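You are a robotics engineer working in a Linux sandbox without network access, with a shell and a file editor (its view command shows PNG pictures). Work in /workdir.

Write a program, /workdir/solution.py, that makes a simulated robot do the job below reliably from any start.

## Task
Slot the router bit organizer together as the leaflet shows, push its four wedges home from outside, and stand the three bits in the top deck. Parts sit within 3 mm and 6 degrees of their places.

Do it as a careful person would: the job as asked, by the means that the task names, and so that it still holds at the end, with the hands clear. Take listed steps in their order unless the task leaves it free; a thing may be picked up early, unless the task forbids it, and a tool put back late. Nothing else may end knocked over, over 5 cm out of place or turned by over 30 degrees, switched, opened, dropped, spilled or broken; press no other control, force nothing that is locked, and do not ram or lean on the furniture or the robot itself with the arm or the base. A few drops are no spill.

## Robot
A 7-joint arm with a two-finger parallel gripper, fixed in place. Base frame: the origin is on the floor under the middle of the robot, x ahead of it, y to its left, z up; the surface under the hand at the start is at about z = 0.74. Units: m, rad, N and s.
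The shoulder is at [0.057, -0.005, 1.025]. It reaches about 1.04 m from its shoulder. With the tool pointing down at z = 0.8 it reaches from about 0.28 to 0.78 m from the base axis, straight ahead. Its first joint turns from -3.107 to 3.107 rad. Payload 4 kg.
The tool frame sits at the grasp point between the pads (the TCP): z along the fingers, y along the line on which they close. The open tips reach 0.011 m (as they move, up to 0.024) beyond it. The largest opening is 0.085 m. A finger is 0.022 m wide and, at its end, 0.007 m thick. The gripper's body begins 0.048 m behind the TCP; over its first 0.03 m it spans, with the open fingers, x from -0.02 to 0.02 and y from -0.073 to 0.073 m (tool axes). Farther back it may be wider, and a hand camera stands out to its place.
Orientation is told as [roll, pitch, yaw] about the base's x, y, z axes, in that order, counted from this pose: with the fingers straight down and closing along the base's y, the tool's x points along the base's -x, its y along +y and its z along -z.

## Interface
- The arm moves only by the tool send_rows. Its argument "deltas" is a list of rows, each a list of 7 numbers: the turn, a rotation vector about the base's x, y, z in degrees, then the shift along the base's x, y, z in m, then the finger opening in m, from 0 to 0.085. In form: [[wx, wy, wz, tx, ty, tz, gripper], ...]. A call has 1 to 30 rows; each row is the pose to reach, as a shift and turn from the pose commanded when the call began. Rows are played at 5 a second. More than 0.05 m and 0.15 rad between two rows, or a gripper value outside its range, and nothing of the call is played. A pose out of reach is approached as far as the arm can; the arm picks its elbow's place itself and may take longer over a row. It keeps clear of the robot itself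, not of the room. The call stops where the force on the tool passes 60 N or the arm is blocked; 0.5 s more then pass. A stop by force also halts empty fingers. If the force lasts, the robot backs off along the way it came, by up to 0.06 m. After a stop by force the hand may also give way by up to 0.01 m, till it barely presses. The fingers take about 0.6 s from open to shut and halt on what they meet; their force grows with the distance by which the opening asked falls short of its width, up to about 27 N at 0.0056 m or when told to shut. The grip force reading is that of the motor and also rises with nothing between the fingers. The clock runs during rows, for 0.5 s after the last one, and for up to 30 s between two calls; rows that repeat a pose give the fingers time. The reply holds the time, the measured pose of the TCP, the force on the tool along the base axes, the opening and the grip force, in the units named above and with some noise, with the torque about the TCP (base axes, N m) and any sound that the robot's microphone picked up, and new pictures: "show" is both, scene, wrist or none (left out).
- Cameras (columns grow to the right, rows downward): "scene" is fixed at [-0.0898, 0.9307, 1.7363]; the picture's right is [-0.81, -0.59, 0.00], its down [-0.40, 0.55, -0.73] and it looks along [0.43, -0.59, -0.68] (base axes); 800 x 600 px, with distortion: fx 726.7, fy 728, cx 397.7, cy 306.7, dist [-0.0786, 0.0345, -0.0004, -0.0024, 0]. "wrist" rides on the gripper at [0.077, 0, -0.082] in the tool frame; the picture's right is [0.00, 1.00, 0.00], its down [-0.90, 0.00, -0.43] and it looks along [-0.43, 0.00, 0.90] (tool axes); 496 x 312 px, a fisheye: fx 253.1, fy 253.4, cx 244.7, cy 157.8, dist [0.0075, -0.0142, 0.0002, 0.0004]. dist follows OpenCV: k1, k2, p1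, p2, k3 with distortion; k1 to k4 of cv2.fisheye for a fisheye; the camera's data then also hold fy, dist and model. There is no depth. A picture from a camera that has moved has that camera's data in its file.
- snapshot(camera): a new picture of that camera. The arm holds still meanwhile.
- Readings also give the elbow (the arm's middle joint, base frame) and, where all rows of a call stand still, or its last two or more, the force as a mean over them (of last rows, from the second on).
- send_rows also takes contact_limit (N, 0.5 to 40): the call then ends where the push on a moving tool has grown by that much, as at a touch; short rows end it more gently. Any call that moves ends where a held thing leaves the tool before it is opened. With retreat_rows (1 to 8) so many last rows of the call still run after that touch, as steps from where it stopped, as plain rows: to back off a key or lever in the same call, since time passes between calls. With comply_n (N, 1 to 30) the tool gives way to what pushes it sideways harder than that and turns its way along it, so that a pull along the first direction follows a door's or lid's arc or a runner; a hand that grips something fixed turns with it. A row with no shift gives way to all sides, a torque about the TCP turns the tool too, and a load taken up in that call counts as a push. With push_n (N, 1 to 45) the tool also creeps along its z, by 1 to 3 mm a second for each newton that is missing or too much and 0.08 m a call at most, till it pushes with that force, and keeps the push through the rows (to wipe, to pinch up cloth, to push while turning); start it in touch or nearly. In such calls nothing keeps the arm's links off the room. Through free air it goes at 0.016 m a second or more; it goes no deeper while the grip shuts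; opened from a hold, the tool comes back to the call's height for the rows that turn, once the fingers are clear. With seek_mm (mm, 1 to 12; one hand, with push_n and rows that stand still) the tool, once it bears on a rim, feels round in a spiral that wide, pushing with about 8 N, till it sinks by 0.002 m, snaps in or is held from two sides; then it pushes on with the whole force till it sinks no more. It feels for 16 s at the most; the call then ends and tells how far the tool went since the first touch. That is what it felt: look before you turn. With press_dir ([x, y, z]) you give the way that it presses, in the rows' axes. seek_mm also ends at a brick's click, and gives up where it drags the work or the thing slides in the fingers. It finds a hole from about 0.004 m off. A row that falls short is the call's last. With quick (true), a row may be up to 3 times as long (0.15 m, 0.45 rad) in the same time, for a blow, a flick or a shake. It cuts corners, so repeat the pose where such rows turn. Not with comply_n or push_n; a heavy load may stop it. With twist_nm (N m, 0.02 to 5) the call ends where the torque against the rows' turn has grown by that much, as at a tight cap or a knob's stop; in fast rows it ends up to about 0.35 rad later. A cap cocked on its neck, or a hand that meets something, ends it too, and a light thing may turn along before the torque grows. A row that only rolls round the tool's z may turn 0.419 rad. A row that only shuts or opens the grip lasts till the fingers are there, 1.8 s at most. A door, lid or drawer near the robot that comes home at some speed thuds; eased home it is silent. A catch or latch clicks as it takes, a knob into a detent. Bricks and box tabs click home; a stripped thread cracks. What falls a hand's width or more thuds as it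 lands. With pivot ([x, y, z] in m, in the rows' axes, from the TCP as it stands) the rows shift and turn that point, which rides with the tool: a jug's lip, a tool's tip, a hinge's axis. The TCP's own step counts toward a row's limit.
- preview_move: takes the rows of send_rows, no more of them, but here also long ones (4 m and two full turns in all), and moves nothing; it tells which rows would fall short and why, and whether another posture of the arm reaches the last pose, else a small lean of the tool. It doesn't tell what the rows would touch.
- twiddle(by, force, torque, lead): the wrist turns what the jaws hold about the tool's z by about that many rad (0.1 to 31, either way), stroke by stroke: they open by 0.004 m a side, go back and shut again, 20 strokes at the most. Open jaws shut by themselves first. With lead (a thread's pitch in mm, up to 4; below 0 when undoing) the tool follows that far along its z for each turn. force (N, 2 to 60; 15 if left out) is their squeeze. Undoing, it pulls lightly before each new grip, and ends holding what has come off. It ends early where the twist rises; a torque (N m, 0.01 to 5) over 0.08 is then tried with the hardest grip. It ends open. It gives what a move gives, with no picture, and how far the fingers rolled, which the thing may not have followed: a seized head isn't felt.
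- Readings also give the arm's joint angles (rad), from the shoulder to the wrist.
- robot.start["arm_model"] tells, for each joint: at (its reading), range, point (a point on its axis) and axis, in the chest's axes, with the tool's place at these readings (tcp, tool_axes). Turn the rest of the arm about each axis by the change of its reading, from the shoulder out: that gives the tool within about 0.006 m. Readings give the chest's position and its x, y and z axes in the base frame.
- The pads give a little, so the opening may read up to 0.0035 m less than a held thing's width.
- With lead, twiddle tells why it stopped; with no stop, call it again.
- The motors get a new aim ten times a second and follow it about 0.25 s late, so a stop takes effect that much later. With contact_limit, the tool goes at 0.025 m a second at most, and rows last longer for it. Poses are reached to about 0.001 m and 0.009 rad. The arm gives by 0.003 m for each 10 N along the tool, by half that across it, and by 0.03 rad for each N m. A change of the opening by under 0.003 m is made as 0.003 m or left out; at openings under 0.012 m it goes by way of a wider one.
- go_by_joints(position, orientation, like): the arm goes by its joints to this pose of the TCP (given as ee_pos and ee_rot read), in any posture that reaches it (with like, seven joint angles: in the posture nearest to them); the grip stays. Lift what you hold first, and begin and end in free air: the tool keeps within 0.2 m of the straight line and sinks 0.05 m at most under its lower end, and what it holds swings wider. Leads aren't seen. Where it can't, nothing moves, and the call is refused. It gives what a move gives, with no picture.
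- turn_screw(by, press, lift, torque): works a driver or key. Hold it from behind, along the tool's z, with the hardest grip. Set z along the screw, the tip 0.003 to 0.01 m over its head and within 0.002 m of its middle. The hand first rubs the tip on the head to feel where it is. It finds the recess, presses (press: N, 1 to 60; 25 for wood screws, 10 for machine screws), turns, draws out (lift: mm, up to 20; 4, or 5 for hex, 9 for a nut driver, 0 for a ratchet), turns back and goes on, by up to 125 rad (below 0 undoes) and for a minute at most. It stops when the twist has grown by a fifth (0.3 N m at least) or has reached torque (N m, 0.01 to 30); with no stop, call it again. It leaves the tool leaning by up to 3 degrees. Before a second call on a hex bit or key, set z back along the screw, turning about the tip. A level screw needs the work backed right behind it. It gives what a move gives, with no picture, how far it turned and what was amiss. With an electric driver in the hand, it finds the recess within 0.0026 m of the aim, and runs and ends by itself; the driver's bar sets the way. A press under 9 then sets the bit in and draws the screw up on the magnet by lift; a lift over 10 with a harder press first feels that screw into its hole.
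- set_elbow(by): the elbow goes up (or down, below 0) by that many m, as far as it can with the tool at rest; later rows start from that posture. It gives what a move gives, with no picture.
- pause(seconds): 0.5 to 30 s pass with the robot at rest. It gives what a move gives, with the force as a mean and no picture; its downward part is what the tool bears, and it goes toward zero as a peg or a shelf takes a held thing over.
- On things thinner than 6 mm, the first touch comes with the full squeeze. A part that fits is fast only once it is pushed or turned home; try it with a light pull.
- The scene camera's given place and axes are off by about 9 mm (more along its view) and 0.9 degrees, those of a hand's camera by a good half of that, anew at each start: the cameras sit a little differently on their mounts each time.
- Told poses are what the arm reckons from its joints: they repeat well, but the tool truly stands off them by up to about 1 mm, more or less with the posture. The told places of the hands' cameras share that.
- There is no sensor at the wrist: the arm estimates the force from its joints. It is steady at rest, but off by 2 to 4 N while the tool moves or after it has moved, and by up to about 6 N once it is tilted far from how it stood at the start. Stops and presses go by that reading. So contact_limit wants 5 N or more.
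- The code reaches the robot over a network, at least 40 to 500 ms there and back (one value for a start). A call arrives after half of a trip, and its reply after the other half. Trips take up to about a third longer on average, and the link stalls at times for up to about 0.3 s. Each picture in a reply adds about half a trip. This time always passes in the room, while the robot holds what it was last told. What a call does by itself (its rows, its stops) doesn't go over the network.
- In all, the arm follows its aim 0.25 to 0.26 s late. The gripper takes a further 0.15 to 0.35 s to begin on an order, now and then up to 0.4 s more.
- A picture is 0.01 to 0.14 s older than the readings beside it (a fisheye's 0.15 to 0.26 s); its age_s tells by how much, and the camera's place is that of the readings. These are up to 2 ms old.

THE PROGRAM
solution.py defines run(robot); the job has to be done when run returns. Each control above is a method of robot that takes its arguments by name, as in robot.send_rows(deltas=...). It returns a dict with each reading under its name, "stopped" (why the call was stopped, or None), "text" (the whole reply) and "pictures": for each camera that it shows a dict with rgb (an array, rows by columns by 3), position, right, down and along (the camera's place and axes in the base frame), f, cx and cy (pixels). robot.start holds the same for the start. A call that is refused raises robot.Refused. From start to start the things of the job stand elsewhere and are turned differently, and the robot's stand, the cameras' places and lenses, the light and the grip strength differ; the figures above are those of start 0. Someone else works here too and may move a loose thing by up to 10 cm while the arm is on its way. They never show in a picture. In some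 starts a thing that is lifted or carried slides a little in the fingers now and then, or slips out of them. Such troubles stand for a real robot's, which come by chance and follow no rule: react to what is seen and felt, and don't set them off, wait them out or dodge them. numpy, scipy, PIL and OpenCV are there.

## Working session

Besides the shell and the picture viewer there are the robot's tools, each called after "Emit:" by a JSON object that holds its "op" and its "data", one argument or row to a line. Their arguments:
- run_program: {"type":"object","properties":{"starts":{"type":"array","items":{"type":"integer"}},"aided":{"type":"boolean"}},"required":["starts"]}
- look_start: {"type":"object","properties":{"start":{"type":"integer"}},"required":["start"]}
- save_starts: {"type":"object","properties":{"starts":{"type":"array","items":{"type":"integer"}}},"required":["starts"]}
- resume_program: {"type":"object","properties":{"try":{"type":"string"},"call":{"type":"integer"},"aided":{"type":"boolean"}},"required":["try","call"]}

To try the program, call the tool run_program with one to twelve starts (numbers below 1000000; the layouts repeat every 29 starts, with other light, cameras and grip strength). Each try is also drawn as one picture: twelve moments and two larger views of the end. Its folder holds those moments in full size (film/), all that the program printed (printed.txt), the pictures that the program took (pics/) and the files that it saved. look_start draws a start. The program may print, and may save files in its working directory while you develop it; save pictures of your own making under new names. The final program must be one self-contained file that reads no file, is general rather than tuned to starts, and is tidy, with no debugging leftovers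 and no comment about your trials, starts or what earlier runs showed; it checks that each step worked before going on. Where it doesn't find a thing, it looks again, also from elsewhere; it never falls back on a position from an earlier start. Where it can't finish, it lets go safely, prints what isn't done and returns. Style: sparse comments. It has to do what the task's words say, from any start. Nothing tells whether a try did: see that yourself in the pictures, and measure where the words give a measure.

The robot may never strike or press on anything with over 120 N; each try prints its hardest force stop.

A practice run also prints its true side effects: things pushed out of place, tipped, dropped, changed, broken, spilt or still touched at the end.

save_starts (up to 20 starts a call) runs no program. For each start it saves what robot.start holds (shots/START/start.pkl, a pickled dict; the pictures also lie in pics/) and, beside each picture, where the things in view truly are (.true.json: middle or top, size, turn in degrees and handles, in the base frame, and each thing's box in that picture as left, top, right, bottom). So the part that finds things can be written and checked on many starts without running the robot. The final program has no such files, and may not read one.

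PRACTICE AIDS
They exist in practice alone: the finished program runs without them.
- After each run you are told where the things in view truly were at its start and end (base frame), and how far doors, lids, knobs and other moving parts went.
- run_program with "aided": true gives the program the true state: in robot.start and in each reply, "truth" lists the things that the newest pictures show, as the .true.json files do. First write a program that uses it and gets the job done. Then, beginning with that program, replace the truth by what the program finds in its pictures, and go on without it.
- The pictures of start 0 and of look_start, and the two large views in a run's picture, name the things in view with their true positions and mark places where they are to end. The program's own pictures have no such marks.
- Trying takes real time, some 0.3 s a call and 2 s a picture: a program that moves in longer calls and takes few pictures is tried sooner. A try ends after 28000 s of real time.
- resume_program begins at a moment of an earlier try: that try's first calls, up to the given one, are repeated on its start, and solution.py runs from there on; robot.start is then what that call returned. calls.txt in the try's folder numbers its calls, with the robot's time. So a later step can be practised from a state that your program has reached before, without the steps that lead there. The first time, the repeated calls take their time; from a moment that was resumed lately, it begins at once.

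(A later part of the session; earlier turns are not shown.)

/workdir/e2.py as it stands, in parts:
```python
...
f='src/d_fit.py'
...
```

```bash
cd /workdir; ls runs/031_start108 runs/031_start108/film | head -30; cat runs/031_start108/printed.txt; head -5 runs/031_start108/calls.txt; cat src/e_parts.py
```

```text
runs/031_start108:
calls.txt
film
film.png
pics
printed.txt
solution.py

runs/031_start108/film:
00_0s.png
01_34s.png
02_86s.png
03_104s.png
04_132s.png
05_167s.png
06_215s.png
07_271s.png
08_345s.png
09_415s.png
10_513s.png
11_627s.png
The organizer is built and the bits stand in it.
1 1.8 s send_rows
2 1.9 s snapshot
3 4.0 s send_rows
4 4.0 s snapshot
5 6.3 s send_rows


# ---------------------------------------------------------------- the kit (mm)

TABLE = 0.74
CHEEK_X, RAIL_Y = 75.0, -52.75
POSTS = [(-28.4, 36.0), (31.0, 70.0)]


def peg(middle, width, foot, end):
    """Outline of a chamfered tenon or post, from its foot round its end and back."""
    side = np.sign(end - foot)
    half = [(width / 2, foot), (width / 2, end - 2 * side), (width / 2 - 2, end)]
    return [(middle + side * y, z) for y, z in half] + [(middle - side * y, z) for y, z in half[::-1]]


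def notch(middle, edge, depth):
    side = np.sign(edge - depth)
    return [(middle + side * y, z) for y, z in [(6.5, edge), (6.5, depth), (-6.5, depth), (-6.5, edge)]]


SHANK = Turned([(0, 0), (4, 0), (4, 28), (0, 28)])
SHAPES = {
    'floor': [Prism(rectangle(0, 0, 218, 148, 8),
                    [rectangle(x, y, 13, 25) for x in (-CHEEK_X, CHEEK_X) for y in (-32, 32)], (0, 1, 2), -12, 0)],
    'cheek': [Prism([(-69.5, 0), *peg(-32, 24, 0, -11), *peg(32, 24, 0, -11), (61.5, 0), (61.5, 70),
                     *peg(31, 26, 70, 100), (1.6, 70), (1.6, 36), *peg(-28.4, 26, 36, 66), *notch(RAIL_Y, 36, 18),
                     (-69.5, 36)], [rectangle(y, z + 16.2, 13, 9.8) for y, z in POSTS], (1, 2, 0), -6, 6)],
    'rail': [Prism([(-100, 0), *notch(-CHEEK_X, 0, 17.5), *notch(CHEEK_X, 0, 17.5), (100, 0), (100, 35), (-100, 35)],
                   [], (0, 2, 1), -6, 6)],
    'deck': [Prism(rectangle(0, 0, 208, 46, 5), [rectangle(x, 0, 13, 27) for x in (-CHEEK_X, CHEEK_X)]
                   + [circle(x, 0, 4.5) for x in (-42, 0, 42)], (0, 1, 2), 0, 12)],
    'wedge': [Prism([(-21.6, 0), (21.6, 0), (21.6, 20), (4.3, 20), (4.3, 8.8), (-8, 8.7), (-21.6, 5.8)],
                    [], (0, 2, 1), -5.8, 5.8, spacing=2)],
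    'red bit': [SHANK, Turned([(0, 27.8), (12.5, 27.8), (12.5, 44), (0, 44)])],
    'yellow bit': [SHANK, Turned([(0, 27.5), (9.4, 27.5), (9.4, 40.4), (1, 50), (0, 50)])],
    'blue bit': [SHANK, Turned([(0, 27.5), (7.9, 27.5), (7.9, 44), (7.3, 46.8), (5.6, 49.4), (3, 51), (0, 51.6)])],
    'rack': [Prism(rectangle(0, 0, 110, 181), [rectangle(x, 0, 14, 90) for x in (-30, 30)],
                   (0, 1, 2), 0, 14, spacing=4)],
    'block': [Prism(rectangle(0, 0, 166, 32), [], (0, 1, 2), 0, 30, spacing=4)],
    'leaflet': [Prism([(-96, 2), (54, 2), (54, 264)], [], (1, 2, 0), -210, 210, spacing=8)],
}


def part(kind, T=None):
    return Body(kind, SHAPES[kind], T)


BITS = ['red bit', 'yellow bit', 'blue bit']
HALF_TURNS = [np.eye(4), turn(EZ, np.pi)]
SYMMETRIES = {'rail': HALF_TURNS, 'deck': HALF_TURNS + [T @ shift(z=12 * MM) @ turn(EX, np.pi) for T in HALF_TURNS],
              **{bit: [turn(EZ, a * DEG) for a in range(0, 360, 15)] for bit in BITS}}


class Slot:
    """A part's place on the floor plate, the way it goes in and the parts it bears on.

    `rims` tells how far short of its place the part can be caught, and how it must then be swayed (x, y, yaw).
    """

    def __init__(self, name, kind, position, rims, parents=(), yaw=0.0, way=-EZ, seat=0.0, left=0.0):
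        self.name, self.kind, self.parents = name, kind, parents
        self.place = flat(*np.array(position) * MM, yaw)
        self.rims = [(depth * MM, np.array(axes)) for depth, *axes in rims]
        self.way, self.travel, self.seat = np.array(way, float), self.rims[0][0], seat * MM
        self.left, self.body = left * MM, None


def leaflet_steps():
    """The slots in the leaflet's order; those of one step may go in any order."""
    cheeks = [Slot(f'{side} cheek', 'cheek', (x, 0, 0), [(11, EX)])
              for side, x in (('left', -CHEEK_X), ('right', CHEEK_X))]
    rail = Slot('rail', 'rail', (0, RAIL_Y, 0.5), [(35.5, EX), (18, EY, 11 * EZ)], cheeks)
    levels = list(zip(('lower', 'top'), POSTS))
    decks = [Slot(f'{level} deck', 'deck', (0, y, z), [(30, EX)], cheeks) for level, (y, z) in levels]
    wedges = [[Slot(f'{level} wedge of the {cheek.name}', 'wedge', (side * (CHEEK_X + 2), y, z + 12), [(26, EY)],
                    [cheek], yaw=(side < 0) * np.pi, way=-side * EX, left=15) for cheek, side in zip(cheeks, (-1, 1))]
              for level, (y, z) in levels]
    bits = [Slot(kind, kind, (x, POSTS[1][0], POSTS[1][1] + 12 - 28), [(28, EX, EY), (6, EX)], decks[1:], seat=28)
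            for kind, x in zip(BITS, (-42, 0, 42))]
    return [cheeks, [rail], decks[:1], decks[1:], *wedges, bits]
```

View /workdir/runs/031_start116/film.png

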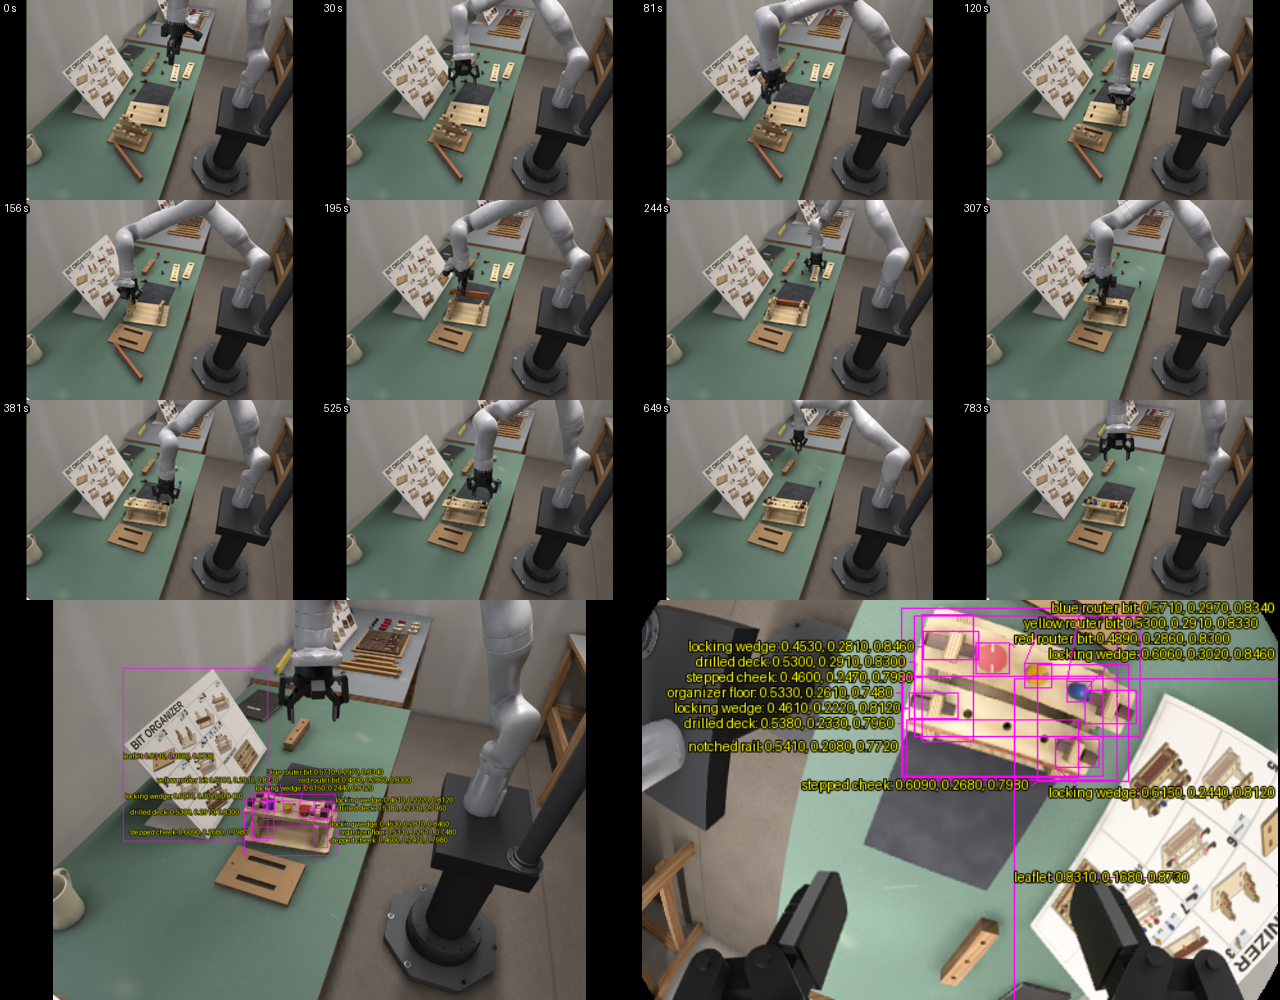

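```bash
cd /workdir; cp solution.py solution_v20.py; cat > chk.py <<'E'
import sys,numpy as np
# order: floor, cheek, cheek, rail, deck, wedge, wedge, deck, wedge, wedge, red, yellow, blue (x y z yaw, mm/deg)
N=dict(c=[(s*75,-4,798) for s in(-1,1)],r=[(0,-52.75,772)],d=[(0,-28.4,796),(0,31,830)],w=[(s*77,y,z) for s in(-1,1) for y,z in((-28.4,812),(31,846))],R=[(-42,31,830)],Y=[(0,31,833)],B=[(42,31,834)])
for line in sys.stdin:
    name,rest=line.split(':'); P=np.array([[float(v) for v in p.split()] for p in rest.split(';')]); f=P[0]; best=None
    for h in(0,180):
        a=np.radians(f[3]+h); R=np.array([[np.cos(a),np.sin(a)],[-np.sin(a),np.cos(a)]])
        e=[min(np.linalg.norm(np.r_[R@(p[:2]-f[:2]),p[2]]-n) for n in N[k]) for k,p in zip('ccrdwwdwwRYB',P[1:])]
        if best is None or max(e)<max(best): best=e
    print(name,'worst mm %.1f'%max(best),'worst deg',np.abs((P[1:10,3]-f[3]+90)%180-90).max())
E
python chk.py <<'E'
108:229 466 748 -127;187 404 798 53;276 524 798 53;271 435 772 54;204 485 830 -127;297 512 812 53;204 387 812 -127;251 449 796 53;157 422 846 -127;250 547 846 53;179 452 830 0;204 484 833 0;229 518 834 0
109:293 430 748 135;239 481 798 -45;344 375 798 -45;256 394 772 135;317 452 830 -45;329 356 812 -45;220 466 812 135;274 411 796 -45;371 397 846 -48;262 507 846 135;288 482 830 0;316 453 833 0;346 422 834 0
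110:177 386 748 -55;217 323 798 -56;131 446 798 -56;134 357 772 125;203 404 830 124;110 435 812 125;198 307 812 -56;154 371 796 125;247 341 846 -56;159 468 846 124;179 439 830 0;203 405 833 0;226 370 834 0
111:241 510 748 127;193 567 798 -53;284 448 798 -53;199 478 772 -53;266 528 830 -53;171 554 812 127;313 467 846 -53;219 493 796 -53;219 590 846 127;266 431 812 -53;241 561 830 0;266 528 833 0;291 495 834 0
112:285 465 748 48;238 407 798 48;338 519 798 48;324 430 772 48;262 486 830 48;254 388 812 -132;357 504 812 48;306 446 796 48;313 544 846 48;210 429 846 -132;234 456 830 0;262 486 833 0;291 518 834 0
113:351 491 748 -44;295 541 798 -45;402 436 798 -45;314 454 772 136;373 513 830 136;428 460 846 -45;275 526 812 135;331 472 796 136;387 417 812 -45;317 568 846 137;344 543 830 0;374 513 833 0;404 484 834 0
114:491 199 748 -72;464 269 798 -72;511 126 798 -72;441 182 772 108;521 208 830 -72;496 282 846 108;545 135 846 -72;465 190 796 -72;489 116 812 -72;440 264 812 108;508 248 830 0;521 209 833 0;534 169 834 0
115:437 5 748 -90;433 80 798 -90;433 -70 798 -90;384 5 772 90;468 5 830 -90;468 82 846 90;467 -73 846 -90;409 5 796 -90;408 -72 812 -90;409 83 812 90;469 46 830 0;468 5 833 0;468 -37 834 0
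116:533 261 748 8;460 247 798 8;609 268 798 8;541 208 772 -172;530 291 830 8;453 281 846 -172;615 244 812 8;538 233 796 8;606 302 846 8;461 222 812 -172;489 286 830 0;530 291 833 0;571 297 834 0
117:327 417 748 -46;272 468 798 -46;377 361 798 -45;290 380 772 -46;349 439 830 -46;253 453 812 134;404 384 846 -45;307 397 796 -46;361 342 812 -46;295 494 846 134;320 469 830 0;350 439 833 0;379 409 834 0
E
grep -c "" runs/031_start108/calls.txt; grep -il "left the tool\|thud" runs/031_*/calls.txt; awk '{print $4}' runs/031_start113/calls.txt | sort | uniq -c; sed -n 100,104p runs/031_start113/calls.txt
```

```text
108 worst mm 1.9 worst deg 1.0
109 worst mm 2.8 worst deg 3.0
110 worst mm 2.3 worst deg 1.0
111 worst mm 1.4 worst deg 0.0
112 worst mm 1.5 worst deg 0.0
113 worst mm 2.1 worst deg 1.0
114 worst mm 1.6 worst deg 0.0
115 worst mm 1.4 worst deg 0.0
116 worst mm 1.9 worst deg 0.0
117 worst mm 1.5 worst deg 1.0
341
     10 go_by_joints
    266 send_rows
    132 snapshot
100 210.6 s send_rows
101 210.9 s snapshot
102 212.8 s send_rows
103 218.3 s send_rows
104 218.6 s snapshot
```

Emit:
{"op": "run_program", "data": {
  "starts": [118,119,120,121,122,123,124,125,126,127,128,129]
}}

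```text
start 118: the program ran to its end; ended at 865 s after 361 calls; force stops 0; side effects: none; picture: runs/032_start118/film.png
truly, at the start (base frame, m): organizer floor middle [0.46, 0.159, 0.748], turned -94.0 degrees; stepped cheek middle [0.491, 0.345, 0.798], turned -90.0 degrees; stepped cheek middle [0.491, 0.405, 0.798], turned -90.0 degrees; notched rail middle [0.418, 0.517, 0.758], turned 52.0 degrees; drilled deck middle [0.321, -0.304, 0.746], turned -82.0 degrees; locking wedge middle [0.592, -0.02, 0.752], turned 87.0 degrees; locking wedge middle [0.416, -0.056, 0.752], turned 132.0 degrees; drilled deck middle [0.437, -0.247, 0.746], turned -84.0 degrees; locking wedge middle [0.542, -0.005, 0.752], turned 97.0 degrees; locking wedge middle [0.377, 0.004, 0.751], turned 178.0 degrees; red router bit middle [0.554, -0.317, 0.762], turned 12.0 degrees; yellow router bit middle [0.5, -0.054, 0.767], turned -1.0 degrees; blue router bit middle [0.376, -0.108, 0.766], turned -27.0 degrees; leaflet middle [0.744, 0.226, 0.873], turned -93.0 degrees
truly, at the end (base frame, m): organizer floor middle [0.461, 0.159, 0.748], turned -93.0 degrees; stepped cheek middle [0.462, 0.235, 0.798], turned -93.0 degrees; stepped cheek middle [0.453, 0.085, 0.798], turned -93.0 degrees; notched rail middle [0.408, 0.162, 0.772], turned 87.0 degrees; drilled deck middle [0.433, 0.161, 0.796], turned -93.0 degrees; locking wedge middle [0.438, 0.239, 0.812], turned 87.0 degrees; locking wedge middle [0.497, 0.235, 0.846], turned 88.0 degrees; drilled deck middle [0.492, 0.157, 0.83], turned -93.0 degrees; locking wedge middle [0.428, 0.083, 0.812], turned -93.0 degrees; locking wedge middle [0.487, 0.08, 0.846], turned -93.0 degrees; red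 router bit middle [0.495, 0.199, 0.83], turned 69.0 degrees; yellow router bit middle [0.492, 0.157, 0.833], turned 27.0 degrees; blue router bit middle [0.49, 0.115, 0.834], turned 45.0 degrees; leaflet middle [0.744, 0.226, 0.873], turned -93.0 degrees
The organizer is built and the bits stand in it.

start 119: the program ran to its end; ended at 769 s after 423 calls; force stops 0; side effects: none; picture: runs/032_start119/film.png
truly, at the start (base frame, m): organizer floor middle [0.506, 0.112, 0.748], turned -166.0 degrees; stepped cheek middle [0.441, 0.295, 0.798], turned -90.0 degrees; stepped cheek middle [0.441, 0.355, 0.798], turned -90.0 degrees; notched rail middle [0.471, 0.509, 0.758], turned 148.0 degrees; drilled deck middle [0.311, -0.181, 0.746], turned 98.0 degrees; locking wedge middle [0.482, -0.162, 0.75], turned -32.0 degrees; locking wedge middle [0.635, -0.276, 0.75], turned 23.0 degrees; drilled deck middle [0.39, -0.25, 0.746], turned -91.0 degrees; locking wedge middle [0.463, -0.101, 0.752], turned 65.0 degrees; locking wedge middle [0.465, -0.336, 0.75], turned -49.0 degrees; red router bit middle [0.416, -0.081, 0.764], turned 27.0 degrees; yellow router bit middle [0.611, -0.02, 0.765], turned -75.0 degrees; blue router bit middle [0.654, -0.316, 0.766], turned -100.0 degrees; leaflet middle [0.786, 0.02, 0.873], turned -96.0 degrees
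truly, at the end (base frame, m): organizer floor middle [0.506, 0.113, 0.748], turned -166.0 degrees; stepped cheek middle [0.578, 0.135, 0.798], turned -165.0 degrees; stepped cheek middle [0.433, 0.097, 0.798], turned -165.0 degrees; notched rail middle [0.493, 0.163, 0.772], turned -166.0 degrees; drilled deck middle [0.514, 0.082, 0.83], turned -165.0 degrees; locking wedge middle [0.575, 0.159, 0.812], turned 15.0 degrees; locking wedge middle [0.44, 0.063, 0.846], turned -165.0 degrees; drilled deck middle [0.499, 0.14, 0.796], turned 15.0 degrees; locking wedge middle [0.424, 0.12, 0.812], turned -165.0 degrees; locking wedge middle [0.589, 0.102, 0.846], turned 14.0 degrees; red router bit middle [0.555, 0.092, 0.83], turned 56.0 degrees; yellow router bit middle [0.515, 0.082, 0.833], turned -60.0 degrees; blue router bit middle [0.473, 0.071, 0.834], turned -56.0 degrees; leaflet middle [0.786, 0.02, 0.873], turned -96.0 degrees
The organizer is built and the bits stand in it.

start 120: the program ran to its end; ended at 815 s after 405 calls; force stops 0; side effects: none; picture: runs/032_start120/film.png
truly, at the start (base frame, m): organizer floor middle [0.252, 0.462, 0.748], turned -96.0 degrees; stepped cheek middle [0.139, 0.627, 0.798], turned -45.0 degrees; stepped cheek middle [0.097, 0.669, 0.798], turned -45.0 degrees; notched rail middle [0.005, 0.767, 0.758], turned -28.0 degrees; drilled deck middle [0.419, 0.129, 0.746], turned -49.0 degrees; locking wedge middle [0.277, 0.237, 0.75], turned -44.0 degrees; locking wedge middle [0.41, 0.28, 0.75], turned -81.0 degrees; drilled deck middle [0.507, 0.16, 0.746], turned -47.0 degrees; locking wedge middle [0.468, 0.394, 0.752], turned 23.0 degrees; locking wedge middle [0.492, 0.323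, 0.75], turned 162.0 degrees; red router bit middle [0.614, 0.244, 0.762], turned 63.0 degrees; yellow router bit middle [0.608, 0.452, 0.765], turned 176.0 degrees; blue router bit middle [0.317, 0.279, 0.766], turned 173.0 degrees
truly, at the end (base frame, m): organizer floor middle [0.251, 0.462, 0.748], turned -96.0 degrees; stepped cheek middle [0.239, 0.388, 0.798], turned -96.0 degrees; stepped cheek middle [0.255, 0.537, 0.798], turned -96.0 degrees; notched rail middle [0.198, 0.468, 0.772], turned 84.0 degrees; drilled deck middle [0.282, 0.459, 0.83], turned -96.0 degrees; locking wedge middle [0.274, 0.382, 0.846], turned -96.0 degrees; locking wedge middle [0.29, 0.536, 0.846], turned 84.0 degrees; drilled deck middle [0.223, 0.465, 0.796], turned 84.0 degrees; locking wedge middle [0.231, 0.542, 0.812], turned 84.0 degrees; locking wedge middle [0.215, 0.388, 0.812], turned -96.0 degrees; red router bit middle [0.286, 0.5, 0.83], turned 101.0 degrees; yellow router bit middle [0.281, 0.459, 0.833], turned -166.0 degrees; blue router bit middle [0.278, 0.417, 0.834], turned -179.0 degrees; leaflet middle [0.426, 0.733, 0.873], turned -45.0 degrees
The organizer is built and the bits stand in it.

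start 121: the program ran to its end; ended at 843 s after 371 calls; force stops 0; side effects: none; picture: runs/032_start121/film.png
truly, at the start (base frame, m): organizer floor middle [0.501, 0.042, 0.748], turned -101.0 degrees; stepped cheek middle [0.442, 0.345, 0.798], turned -90.0 degrees; stepped cheek middle [0.442, 0.405, 0.798], turned -90.0 degrees; notched rail middle [0.51, 0.49, 0.758], turned -177.0 degrees; drilled deck middle [0.312, -0.108, 0.746], turned -82.0 degrees; locking wedge middle [0.516, -0.327, 0.75], turned -104.0 degrees; locking wedge middle [0.521, -0.138, 0.75], turned 69.0 degrees; drilled deck middle [0.39, -0.2, 0.746], turned -91.0 degrees; locking wedge middle [0.589, -0.362, 0.75], turned 0.0 degrees; locking wedge middle [0.29, -0.272, 0.75], turned 130.0 degrees; red router bit middle [0.646, -0.33, 0.762], turned -133.0 degrees; yellow router bit middle [0.469, -0.151, 0.765], turned 72.0 degrees; blue router bit middle [0.458, -0.275, 0.766], turned 142.0 degrees
truly, at the end (base frame, m): organizer floor middle [0.5, 0.042, 0.748], turned -101.0 degrees; stepped cheek middle [0.511, 0.116, 0.798], turned -100.0 degrees; stepped cheek middle [0.484, -0.031, 0.798], turned -101.0 degrees; notched rail middle [0.449, 0.051, 0.772], turned 80.0 degrees; drilled deck middle [0.532, 0.036, 0.83], turned -101.0 degrees; locking wedge middle [0.518, -0.04, 0.846], turned -100.0 degrees; locking wedge middle [0.488, 0.123, 0.812], turned 79.0 degrees; drilled deck middle [0.474, 0.047, 0.796], turned -101.0 degrees; locking wedge middle [0.459, -0.029, 0.812], turned -101.0 degrees; locking wedge middle [0.546, 0.112, 0.846], turned 80.0 degrees; red router bit middle [0.54, 0.077, 0.83], turned -98.0 degrees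; yellow router bit middle [0.532, 0.036, 0.833], turned 91.0 degrees; blue router bit middle [0.524, -0.006, 0.834], turned 177.0 degrees; leaflet middle [0.751, 0.033, 0.873], turned -95.0 degrees
The organizer is built and the bits stand in it.

start 122: the program ran to its end; ended at 730 s after 391 calls; force stops 0; side effects: none; picture: runs/032_start122/film.png
truly, at the start (base frame, m): organizer floor middle [0.289, 0.418, 0.748], turned 173.0 degrees; stepped cheek middle [0.174, 0.521, 0.798], turned -45.0 degrees; stepped cheek middle [0.132, 0.563, 0.798], turned -45.0 degrees; notched rail middle [0.061, 0.681, 0.758], turned -103.0 degrees; drilled deck middle [0.382, 0.096, 0.746], turned -50.0 degrees; locking wedge middle [0.399, 0.23, 0.752], turned 6.0 degrees; locking wedge middle [0.425, 0.287, 0.752], turned -13.0 degrees; drilled deck middle [0.682, 0.015, 0.746], turned -25.0 degrees; locking wedge middle [0.727, 0.286, 0.75], turned 131.0 degrees; locking wedge middle [0.467, 0.18, 0.75], turned 86.0 degrees; red router bit middle [0.762, 0.345, 0.762], turned 144.0 degrees; yellow router bit middle [0.556, 0.253, 0.765], turned 73.0 degrees; blue router bit middle [0.578, 0.339, 0.766], turned -130.0 degrees; leaflet middle [0.459, 0.625, 0.873], turned -40.0 degrees
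truly, at the end (base frame, m): organizer floor middle [0.289, 0.418, 0.748], turned 172.0 degrees; stepped cheek middle [0.214, 0.425, 0.798], turned -8.0 degrees; stepped cheek middle [0.363, 0.405, 0.798], turned -8.0 degrees; notched rail middle [0.282, 0.367, 0.772], turned -8.0 degrees; drilled deck middle [0.293, 0.449, 0.83], turned -8.0 degrees; locking wedge middle [0.208, 0.401, 0.812], turned 172.0 degrees; locking wedge middle [0.362, 0.38, 0.812], turned -8.0 degrees; drilled deck middle [0.285, 0.391, 0.796], turned -8.0 degrees; locking wedge middle [0.369, 0.439, 0.846], turned -8.0 degrees; locking wedge middle [0.216, 0.46, 0.846], turned 171.0 degrees; red router bit middle [0.252, 0.455, 0.83], turned 136.0 degrees; yellow router bit middle [0.293, 0.45, 0.833], turned 110.0 degrees; blue router bit middle [0.335, 0.444, 0.834], turned -108.0 degrees; leaflet middle [0.459, 0.625, 0.873], turned -40.0 degrees
The organizer is built and the bits stand in it.

start 123: the program ran to its end; ended at 709 s after 374 calls; force stops 0; side effects: none; picture: runs/032_start123/film.png
truly, at the start (base frame, m): organizer floor middle [0.271, 0.497, 0.748], turned -135.0 degrees; stepped cheek middle [0.174, 0.591, 0.798], turned -45.0 degrees; stepped cheek middle [0.132, 0.634, 0.798], turned -45.0 degrees; notched rail middle [0.05, 0.687, 0.758], turned -96.0 degrees; drilled deck middle [0.521, 0.094, 0.746], turned 144.0 degrees; locking wedge middle [0.445, 0.42, 0.752], turned -45.0 degrees; locking wedge middle [0.78, 0.26, 0.75], turned -75.0 degrees; drilled deck middle [0.612, 0.183, 0.746], turned -65.0 degrees; locking wedge middle [0.412, 0.245, 0.751], turned 38.0 degrees; locking wedge middle [0.55, 0.465, 0.75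], turned -26.0 degrees; red router bit middle [0.391, 0.374, 0.764], turned 30.0 degrees; yellow router bit middle [0.422, 0.34, 0.767], turned -134.0 degrees; blue router bit middle [0.304, 0.352, 0.768], turned 153.0 degrees
truly, at the end (base frame, m): organizer floor middle [0.272, 0.495, 0.748], turned -135.0 degrees; stepped cheek middle [0.222, 0.439, 0.798], turned 45.0 degrees; stepped cheek middle [0.328, 0.545, 0.798], turned 45.0 degrees; notched rail middle [0.309, 0.458, 0.772], turned -135.0 degrees; drilled deck middle [0.292, 0.475, 0.796], turned -135.0 degrees; locking wedge middle [0.195, 0.461, 0.846], turned -135.0 degrees; locking wedge middle [0.305, 0.571, 0.846], turned 45.0 degrees; drilled deck middle [0.251, 0.517, 0.83], turned 45.0 degrees; locking wedge middle [0.346, 0.53, 0.812], turned 45.0 degrees; locking wedge middle [0.237, 0.419, 0.812], turned -135.0 degrees; red router bit middle [0.222, 0.487, 0.83], turned 45.0 degrees; yellow router bit middle [0.251, 0.517, 0.833], turned -105.0 degrees; blue router bit middle [0.281, 0.546, 0.834], turned 168.0 degrees; leaflet middle [0.633, 0.598, 0.873], turned -38.0 degrees
The organizer is built and the bits stand in it.

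start 124: the program ran to its end; ended at 710 s after 340 calls; force stops 0; side effects: none; picture: runs/032_start124/film.png
truly, at the start (base frame, m): organizer floor middle [0.31, 0.457, 0.748], turned 46.0 degrees; stepped cheek middle [0.139, 0.627, 0.798], turned -45.0 degrees; stepped cheek middle [0.097, 0.669, 0.798], turned -45.0 degrees; notched rail middle [0.157, 0.53, 0.759], turned -145.0 degrees; drilled deck middle [0.339, 0.184, 0.746], turned 136.0 degrees; locking wedge middle [0.421, 0.391, 0.752], turned -145.0 degrees; locking wedge middle [0.456, 0.353, 0.751], turned -33.0 degrees; drilled deck middle [0.538, 0.156, 0.746], turned 54.0 degrees; locking wedge middle [0.417, 0.321, 0.751], turned -81.0 degrees; locking wedge middle [0.651, 0.163, 0.75], turned 66.0 degrees; red router bit middle [0.787, 0.256, 0.762], turned -84.0 degrees; yellow router bit middle [0.494, 0.278, 0.765], turned 70.0 degrees; blue router bit middle [0.537, 0.318, 0.766], turned -33.0 degrees
truly, at the end (base frame, m): organizer floor middle [0.312, 0.456, 0.748], turned 47.0 degrees; stepped cheek middle [0.263, 0.4, 0.798], turned 47.0 degrees; stepped cheek middle [0.366, 0.509, 0.798], turned 47.0 degrees; notched rail middle [0.35, 0.421, 0.772], turned -133.0 degrees; drilled deck middle [0.289, 0.478, 0.83], turned -133.0 degrees; locking wedge middle [0.278, 0.381, 0.812], turned -133.0 degrees; locking wedge middle [0.386, 0.494, 0.812], turned 47.0 degrees; drilled deck middle [0.332, 0.438, 0.796], turned 47.0 degrees; locking wedge middle [0.236, 0.422, 0.846], turned -133.0 degrees; locking wedge middle [0.343, 0.535, 0.846], turned 46.0 degrees; red router bit middle [0.261, 0.448, 0.83], turned -52.0 degrees; yellow router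 bit middle [0.289, 0.478, 0.833], turned 101.0 degrees; blue router bit middle [0.318, 0.509, 0.834], turned -1.0 degrees; leaflet middle [0.52, 0.665, 0.873], turned -62.0 degrees
The organizer is built and the bits stand in it.

start 125: the program ran to its end; ended at 742 s after 362 calls; force stops 0; side effects: none; picture: runs/032_start125/film.png
truly, at the start (base frame, m): organizer floor middle [0.503, 0.236, 0.748], turned -85.0 degrees; stepped cheek middle [0.541, 0.395, 0.798], turned -90.0 degrees; stepped cheek middle [0.541, 0.455, 0.798], turned -90.0 degrees; notched rail middle [0.536, 0.601, 0.758], turned -92.0 degrees; drilled deck middle [0.385, -0.266, 0.746], turned -78.0 degrees; locking wedge middle [0.752, -0.098, 0.75], turned 135.0 degrees; locking wedge middle [0.566, 0.039, 0.752], turned -175.0 degrees; drilled deck middle [0.555, -0.174, 0.746], turned 115.0 degrees; locking wedge middle [0.755, -0.168, 0.75], turned 169.0 degrees; locking wedge middle [0.399, 0.075, 0.75], turned 104.0 degrees; red router bit middle [0.578, 0.079, 0.764], turned 82.0 degrees; yellow router bit middle [0.676, 0.157, 0.765], turned 77.0 degrees; blue router bit middle [0.649, 0.087, 0.766], turned -70.0 degrees
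truly, at the end (base frame, m): organizer floor middle [0.502, 0.236, 0.748], turned -84.0 degrees; stepped cheek middle [0.492, 0.311, 0.798], turned -84.0 degrees; stepped cheek middle [0.506, 0.161, 0.798], turned -84.0 degrees; notched rail middle [0.451, 0.231, 0.772], turned -84.0 degrees; drilled deck middle [0.534, 0.239, 0.83], turned -84.0 degrees; locking wedge middle [0.467, 0.311, 0.812], turned 96.0 degrees; locking wedge middle [0.483, 0.156, 0.812], turned -85.0 degrees; drilled deck middle [0.475, 0.234, 0.796], turned 96.0 degrees; locking wedge middle [0.541, 0.163, 0.846], turned -84.0 degrees; locking wedge middle [0.527, 0.316, 0.846], turned 96.0 degrees; red router bit middle [0.53, 0.281, 0.83], turned 103.0 degrees; yellow router bit middle [0.535, 0.24, 0.833], turned 83.0 degrees; blue router bit middle [0.539, 0.198, 0.834], turned -64.0 degrees
The organizer is built and the bits stand in it.

start 126: the program ran to its end; ended at 1394 s after 696 calls; force stops 0; side effects: none; picture: runs/032_start126/film.png
truly, at the start (base frame, m): organizer floor middle [0.337, 0.5, 0.748], turned 35.0 degrees; stepped cheek middle [0.174, 0.662, 0.798], turned -45.0 degrees; stepped cheek middle [0.132, 0.705, 0.798], turned -45.0 degrees; notched rail middle [0.147, 0.81, 0.758], turned -136.0 degrees; drilled deck middle [0.469, 0.159, 0.746], turned -37.0 degrees; locking wedge middle [0.483, 0.407, 0.752], turned 10.0 degrees; locking wedge middle [0.742, 0.216, 0.75], turned -171.0 degrees; drilled deck middle [0.5, 0.257, 0.746], turned -46.0 degrees; locking wedge middle [0.27, 0.326, 0.75], turned 23.0 degrees; locking wedge middle [0.599, 0.295, 0.75], turned 137.0 degrees; red router bit middle [0.651, 0.22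, 0.762], turned 163.0 degrees; yellow router bit middle [0.656, 0.288, 0.765], turned -52.0 degrees; blue router bit middle [0.555, 0.512, 0.766], turned -160.0 degrees
truly, at the end (base frame, m): organizer floor middle [0.338, 0.499, 0.748], turned 36.0 degrees; stepped cheek middle [0.279, 0.453, 0.798], turned 35.0 degrees; notched rail middle [0.368, 0.457, 0.772], turned -145.0 degrees; drilled deck middle [0.32, 0.525, 0.83], turned 36.0 degrees; locking wedge middle [0.257, 0.48, 0.846], turned -145.0 degrees; drilled deck middle [0.354, 0.477, 0.796], turned 35.0 degrees; locking wedge middle [0.291, 0.432, 0.812], turned -145.0 degrees; red router bit middle [0.617, 0.165, 0.762], turned 121.0 degrees
Stopped: the red bit was not found.
Not done: red bit

start 127: the program ran to its end; ended at 668 s after 367 calls; force stops 0; side effects: none; picture: runs/032_start127/film.png
truly, at the start (base frame, m): organizer floor middle [0.499, 0.072, 0.748], turned 113.0 degrees; stepped cheek middle [0.491, 0.345, 0.798], turned -90.0 degrees; stepped cheek middle [0.491, 0.405, 0.798], turned -90.0 degrees; notched rail middle [0.456, 0.5, 0.758], turned 168.0 degrees; drilled deck middle [0.348, -0.32, 0.746], turned 100.0 degrees; locking wedge middle [0.568, -0.112, 0.75], turned -131.0 degrees; locking wedge middle [0.567, -0.401, 0.75], turned 1.0 degrees; drilled deck middle [0.441, -0.187, 0.746], turned -98.0 degrees; locking wedge middle [0.335, 0.088, 0.75], turned -84.0 degrees; locking wedge middle [0.797, -0.178, 0.75], turned -14.0 degrees; red router bit middle [0.513, -0.361, 0.762], turned 10.0 degrees; yellow router bit middle [0.512, -0.228, 0.765], turned 116.0 degrees; blue router bit middle [0.522, -0.119, 0.766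], turned -128.0 degrees; leaflet middle [0.8, 0.128, 0.873], turned -92.0 degrees
truly, at the end (base frame, m): organizer floor middle [0.498, 0.071, 0.748], turned 113.0 degrees; stepped cheek middle [0.466, 0.139, 0.798], turned -67.0 degrees; stepped cheek middle [0.524, 0.001, 0.798], turned -67.0 degrees; notched rail middle [0.45, 0.051, 0.772], turned 113.0 degrees; drilled deck middle [0.473, 0.061, 0.796], turned 113.0 degrees; locking wedge middle [0.503, -0.011, 0.812], turned -67.0 degrees; locking wedge middle [0.443, 0.132, 0.812], turned 113.0 degrees; drilled deck middle [0.527, 0.083, 0.83], turned -67.0 degrees; locking wedge middle [0.557, 0.012, 0.846], turned -67.0 degrees; locking wedge middle [0.497, 0.155, 0.846], turned 113.0 degrees; red router bit middle [0.512, 0.122, 0.83], turned 59.0 degrees; yellow router bit middle [0.528, 0.084, 0.833], turned 154.0 degrees; blue router bit middle [0.544, 0.044, 0.834], turned -99.0 degrees; leaflet middle [0.8, 0.128, 0.873], turned -92.0 degrees
The organizer is built and the bits stand in it.

start 128: the program ran to its end; ended at 755 s after 365 calls; force stops 0; side effects: none; picture: runs/032_start128/film.png
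truly, at the start (base frame, m): organizer floor middle [0.535, 0.133, 0.748], turned -8.0 degrees; stepped cheek middle [0.491, 0.295, 0.798], turned -90.0 degrees; stepped cheek middle [0.491, 0.355, 0.798], turned -90.0 degrees; notched rail middle [0.417, 0.521, 0.758], turned 168.0 degrees; drilled deck middle [0.539, -0.424, 0.746], turned 104.0 degrees; locking wedge middle [0.339, -0.157, 0.75], turned -66.0 degrees; locking wedge middle [0.474, -0.043, 0.752], turned -171.0 degrees; drilled deck middle [0.411, -0.323, 0.746], turned -95.0 degrees; locking wedge middle [0.47, -0.137, 0.75], turned 78.0 degrees; locking wedge middle [0.506, -0.252, 0.75], turned -33.0 degrees; red router bit middle [0.515, -0.145, 0.762], turned -109.0 degrees; yellow router bit middle [0.571, -0.211, 0.765], turned -148.0 degrees; blue router bit middle [0.64, -0.114, 0.766], turned 161.0 degrees; leaflet middle [0.817, 0.098, 0.873], turned -87.0 degrees
truly, at the end (base frame, m): organizer floor middle [0.535, 0.133, 0.748], turned -9.0 degrees; stepped cheek middle [0.461, 0.141, 0.798], turned -9.0 degrees; stepped cheek middle [0.609, 0.119, 0.798], turned -9.0 degrees; notched rail middle [0.528, 0.082, 0.772], turned 171.0 degrees; drilled deck middle [0.532, 0.106, 0.796], turned 171.0 degrees; locking wedge middle [0.464, 0.176, 0.846], turned 171.0 degrees; locking wedge middle [0.455, 0.118, 0.812], turned 172.0 degrees; drilled deck middle [0.541, 0.164, 0.83], turned -9.0 degrees; locking wedge middle [0.617, 0.153, 0.846], turned -9.0 degrees; locking wedge middle [0.609, 0.095, 0.812], turned -9.0 degrees; red router bit middle [0.5, 0.171, 0.83], turned -73.0 degrees; yellow router bit middle [0.541, 0.164, 0.833], turned -112.0 degrees; blue router bit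 middle [0.582, 0.159, 0.834], turned -178.0 degrees; leaflet middle [0.817, 0.098, 0.873], turned -87.0 degrees
The organizer is built and the bits stand in it.

start 129: the program ran to its end; ended at 1292 s after 598 calls; force stops 0; side effects: none; picture: runs/032_start129/film.png
truly, at the start (base frame, m): organizer floor middle [0.496, 0.107, 0.748], turned 9.0 degrees; stepped cheek middle [0.441, 0.295, 0.798], turned -90.0 degrees; stepped cheek middle [0.441, 0.355, 0.798], turned -90.0 degrees; notched rail middle [0.544, 0.54, 0.758], turned -162.0 degrees; drilled deck middle [0.31, -0.101, 0.746], turned -77.0 degrees; locking wedge middle [0.477, -0.04, 0.752], turned -76.0 degrees; locking wedge middle [0.664, -0.289, 0.75], turned 111.0 degrees; drilled deck middle [0.365, -0.4, 0.746], turned 28.0 degrees; locking wedge middle [0.67, -0.338, 0.75], turned 177.0 degrees; locking wedge middle [0.549, -0.114, 0.751], turned 38.0 degrees; red router bit middle [0.322, -0.289, 0.762], turned 111.0 degrees; yellow router bit middle [0.51, -0.24, 0.765], turned -152.0 degrees; blue router bit middle [0.564, -0.064, 0.766], turned 54.0 degrees
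truly, at the end (base frame, m): organizer floor middle [0.496, 0.108, 0.748], turned 9.0 degrees; stepped cheek middle [0.571, 0.117, 0.798], turned 9.0 degrees; stepped cheek middle [0.423, 0.093, 0.798], turned 9.0 degrees; notched rail middle [0.505, 0.057, 0.772], turned 9.0 degrees; drilled deck middle [0.492, 0.14, 0.83], turned 9.0 degrees; locking wedge middle [0.577, 0.094, 0.812], turned 9.0 degrees; locking wedge middle [0.423, 0.069, 0.812], turned -171.0 degrees; drilled deck middle [0.501, 0.081, 0.796], turned 9.0 degrees; locking wedge middle [0.415, 0.128, 0.846], turned -171.0 degrees; locking wedge middle [0.568, 0.152, 0.846], turned 9.0 degrees; red router bit middle [0.451, 0.133, 0.83], turned -2.0 degrees; yellow router bit middle [0.492, 0.14, 0.833], turned -75.0 degrees; blue router bit middle [0.533, 0.147, 0.834], turned 79.0 degrees; leaflet middle [0.759, 0.03, 0.873], turned -87.0 degrees
The organizer is built and the bits stand in it.
```

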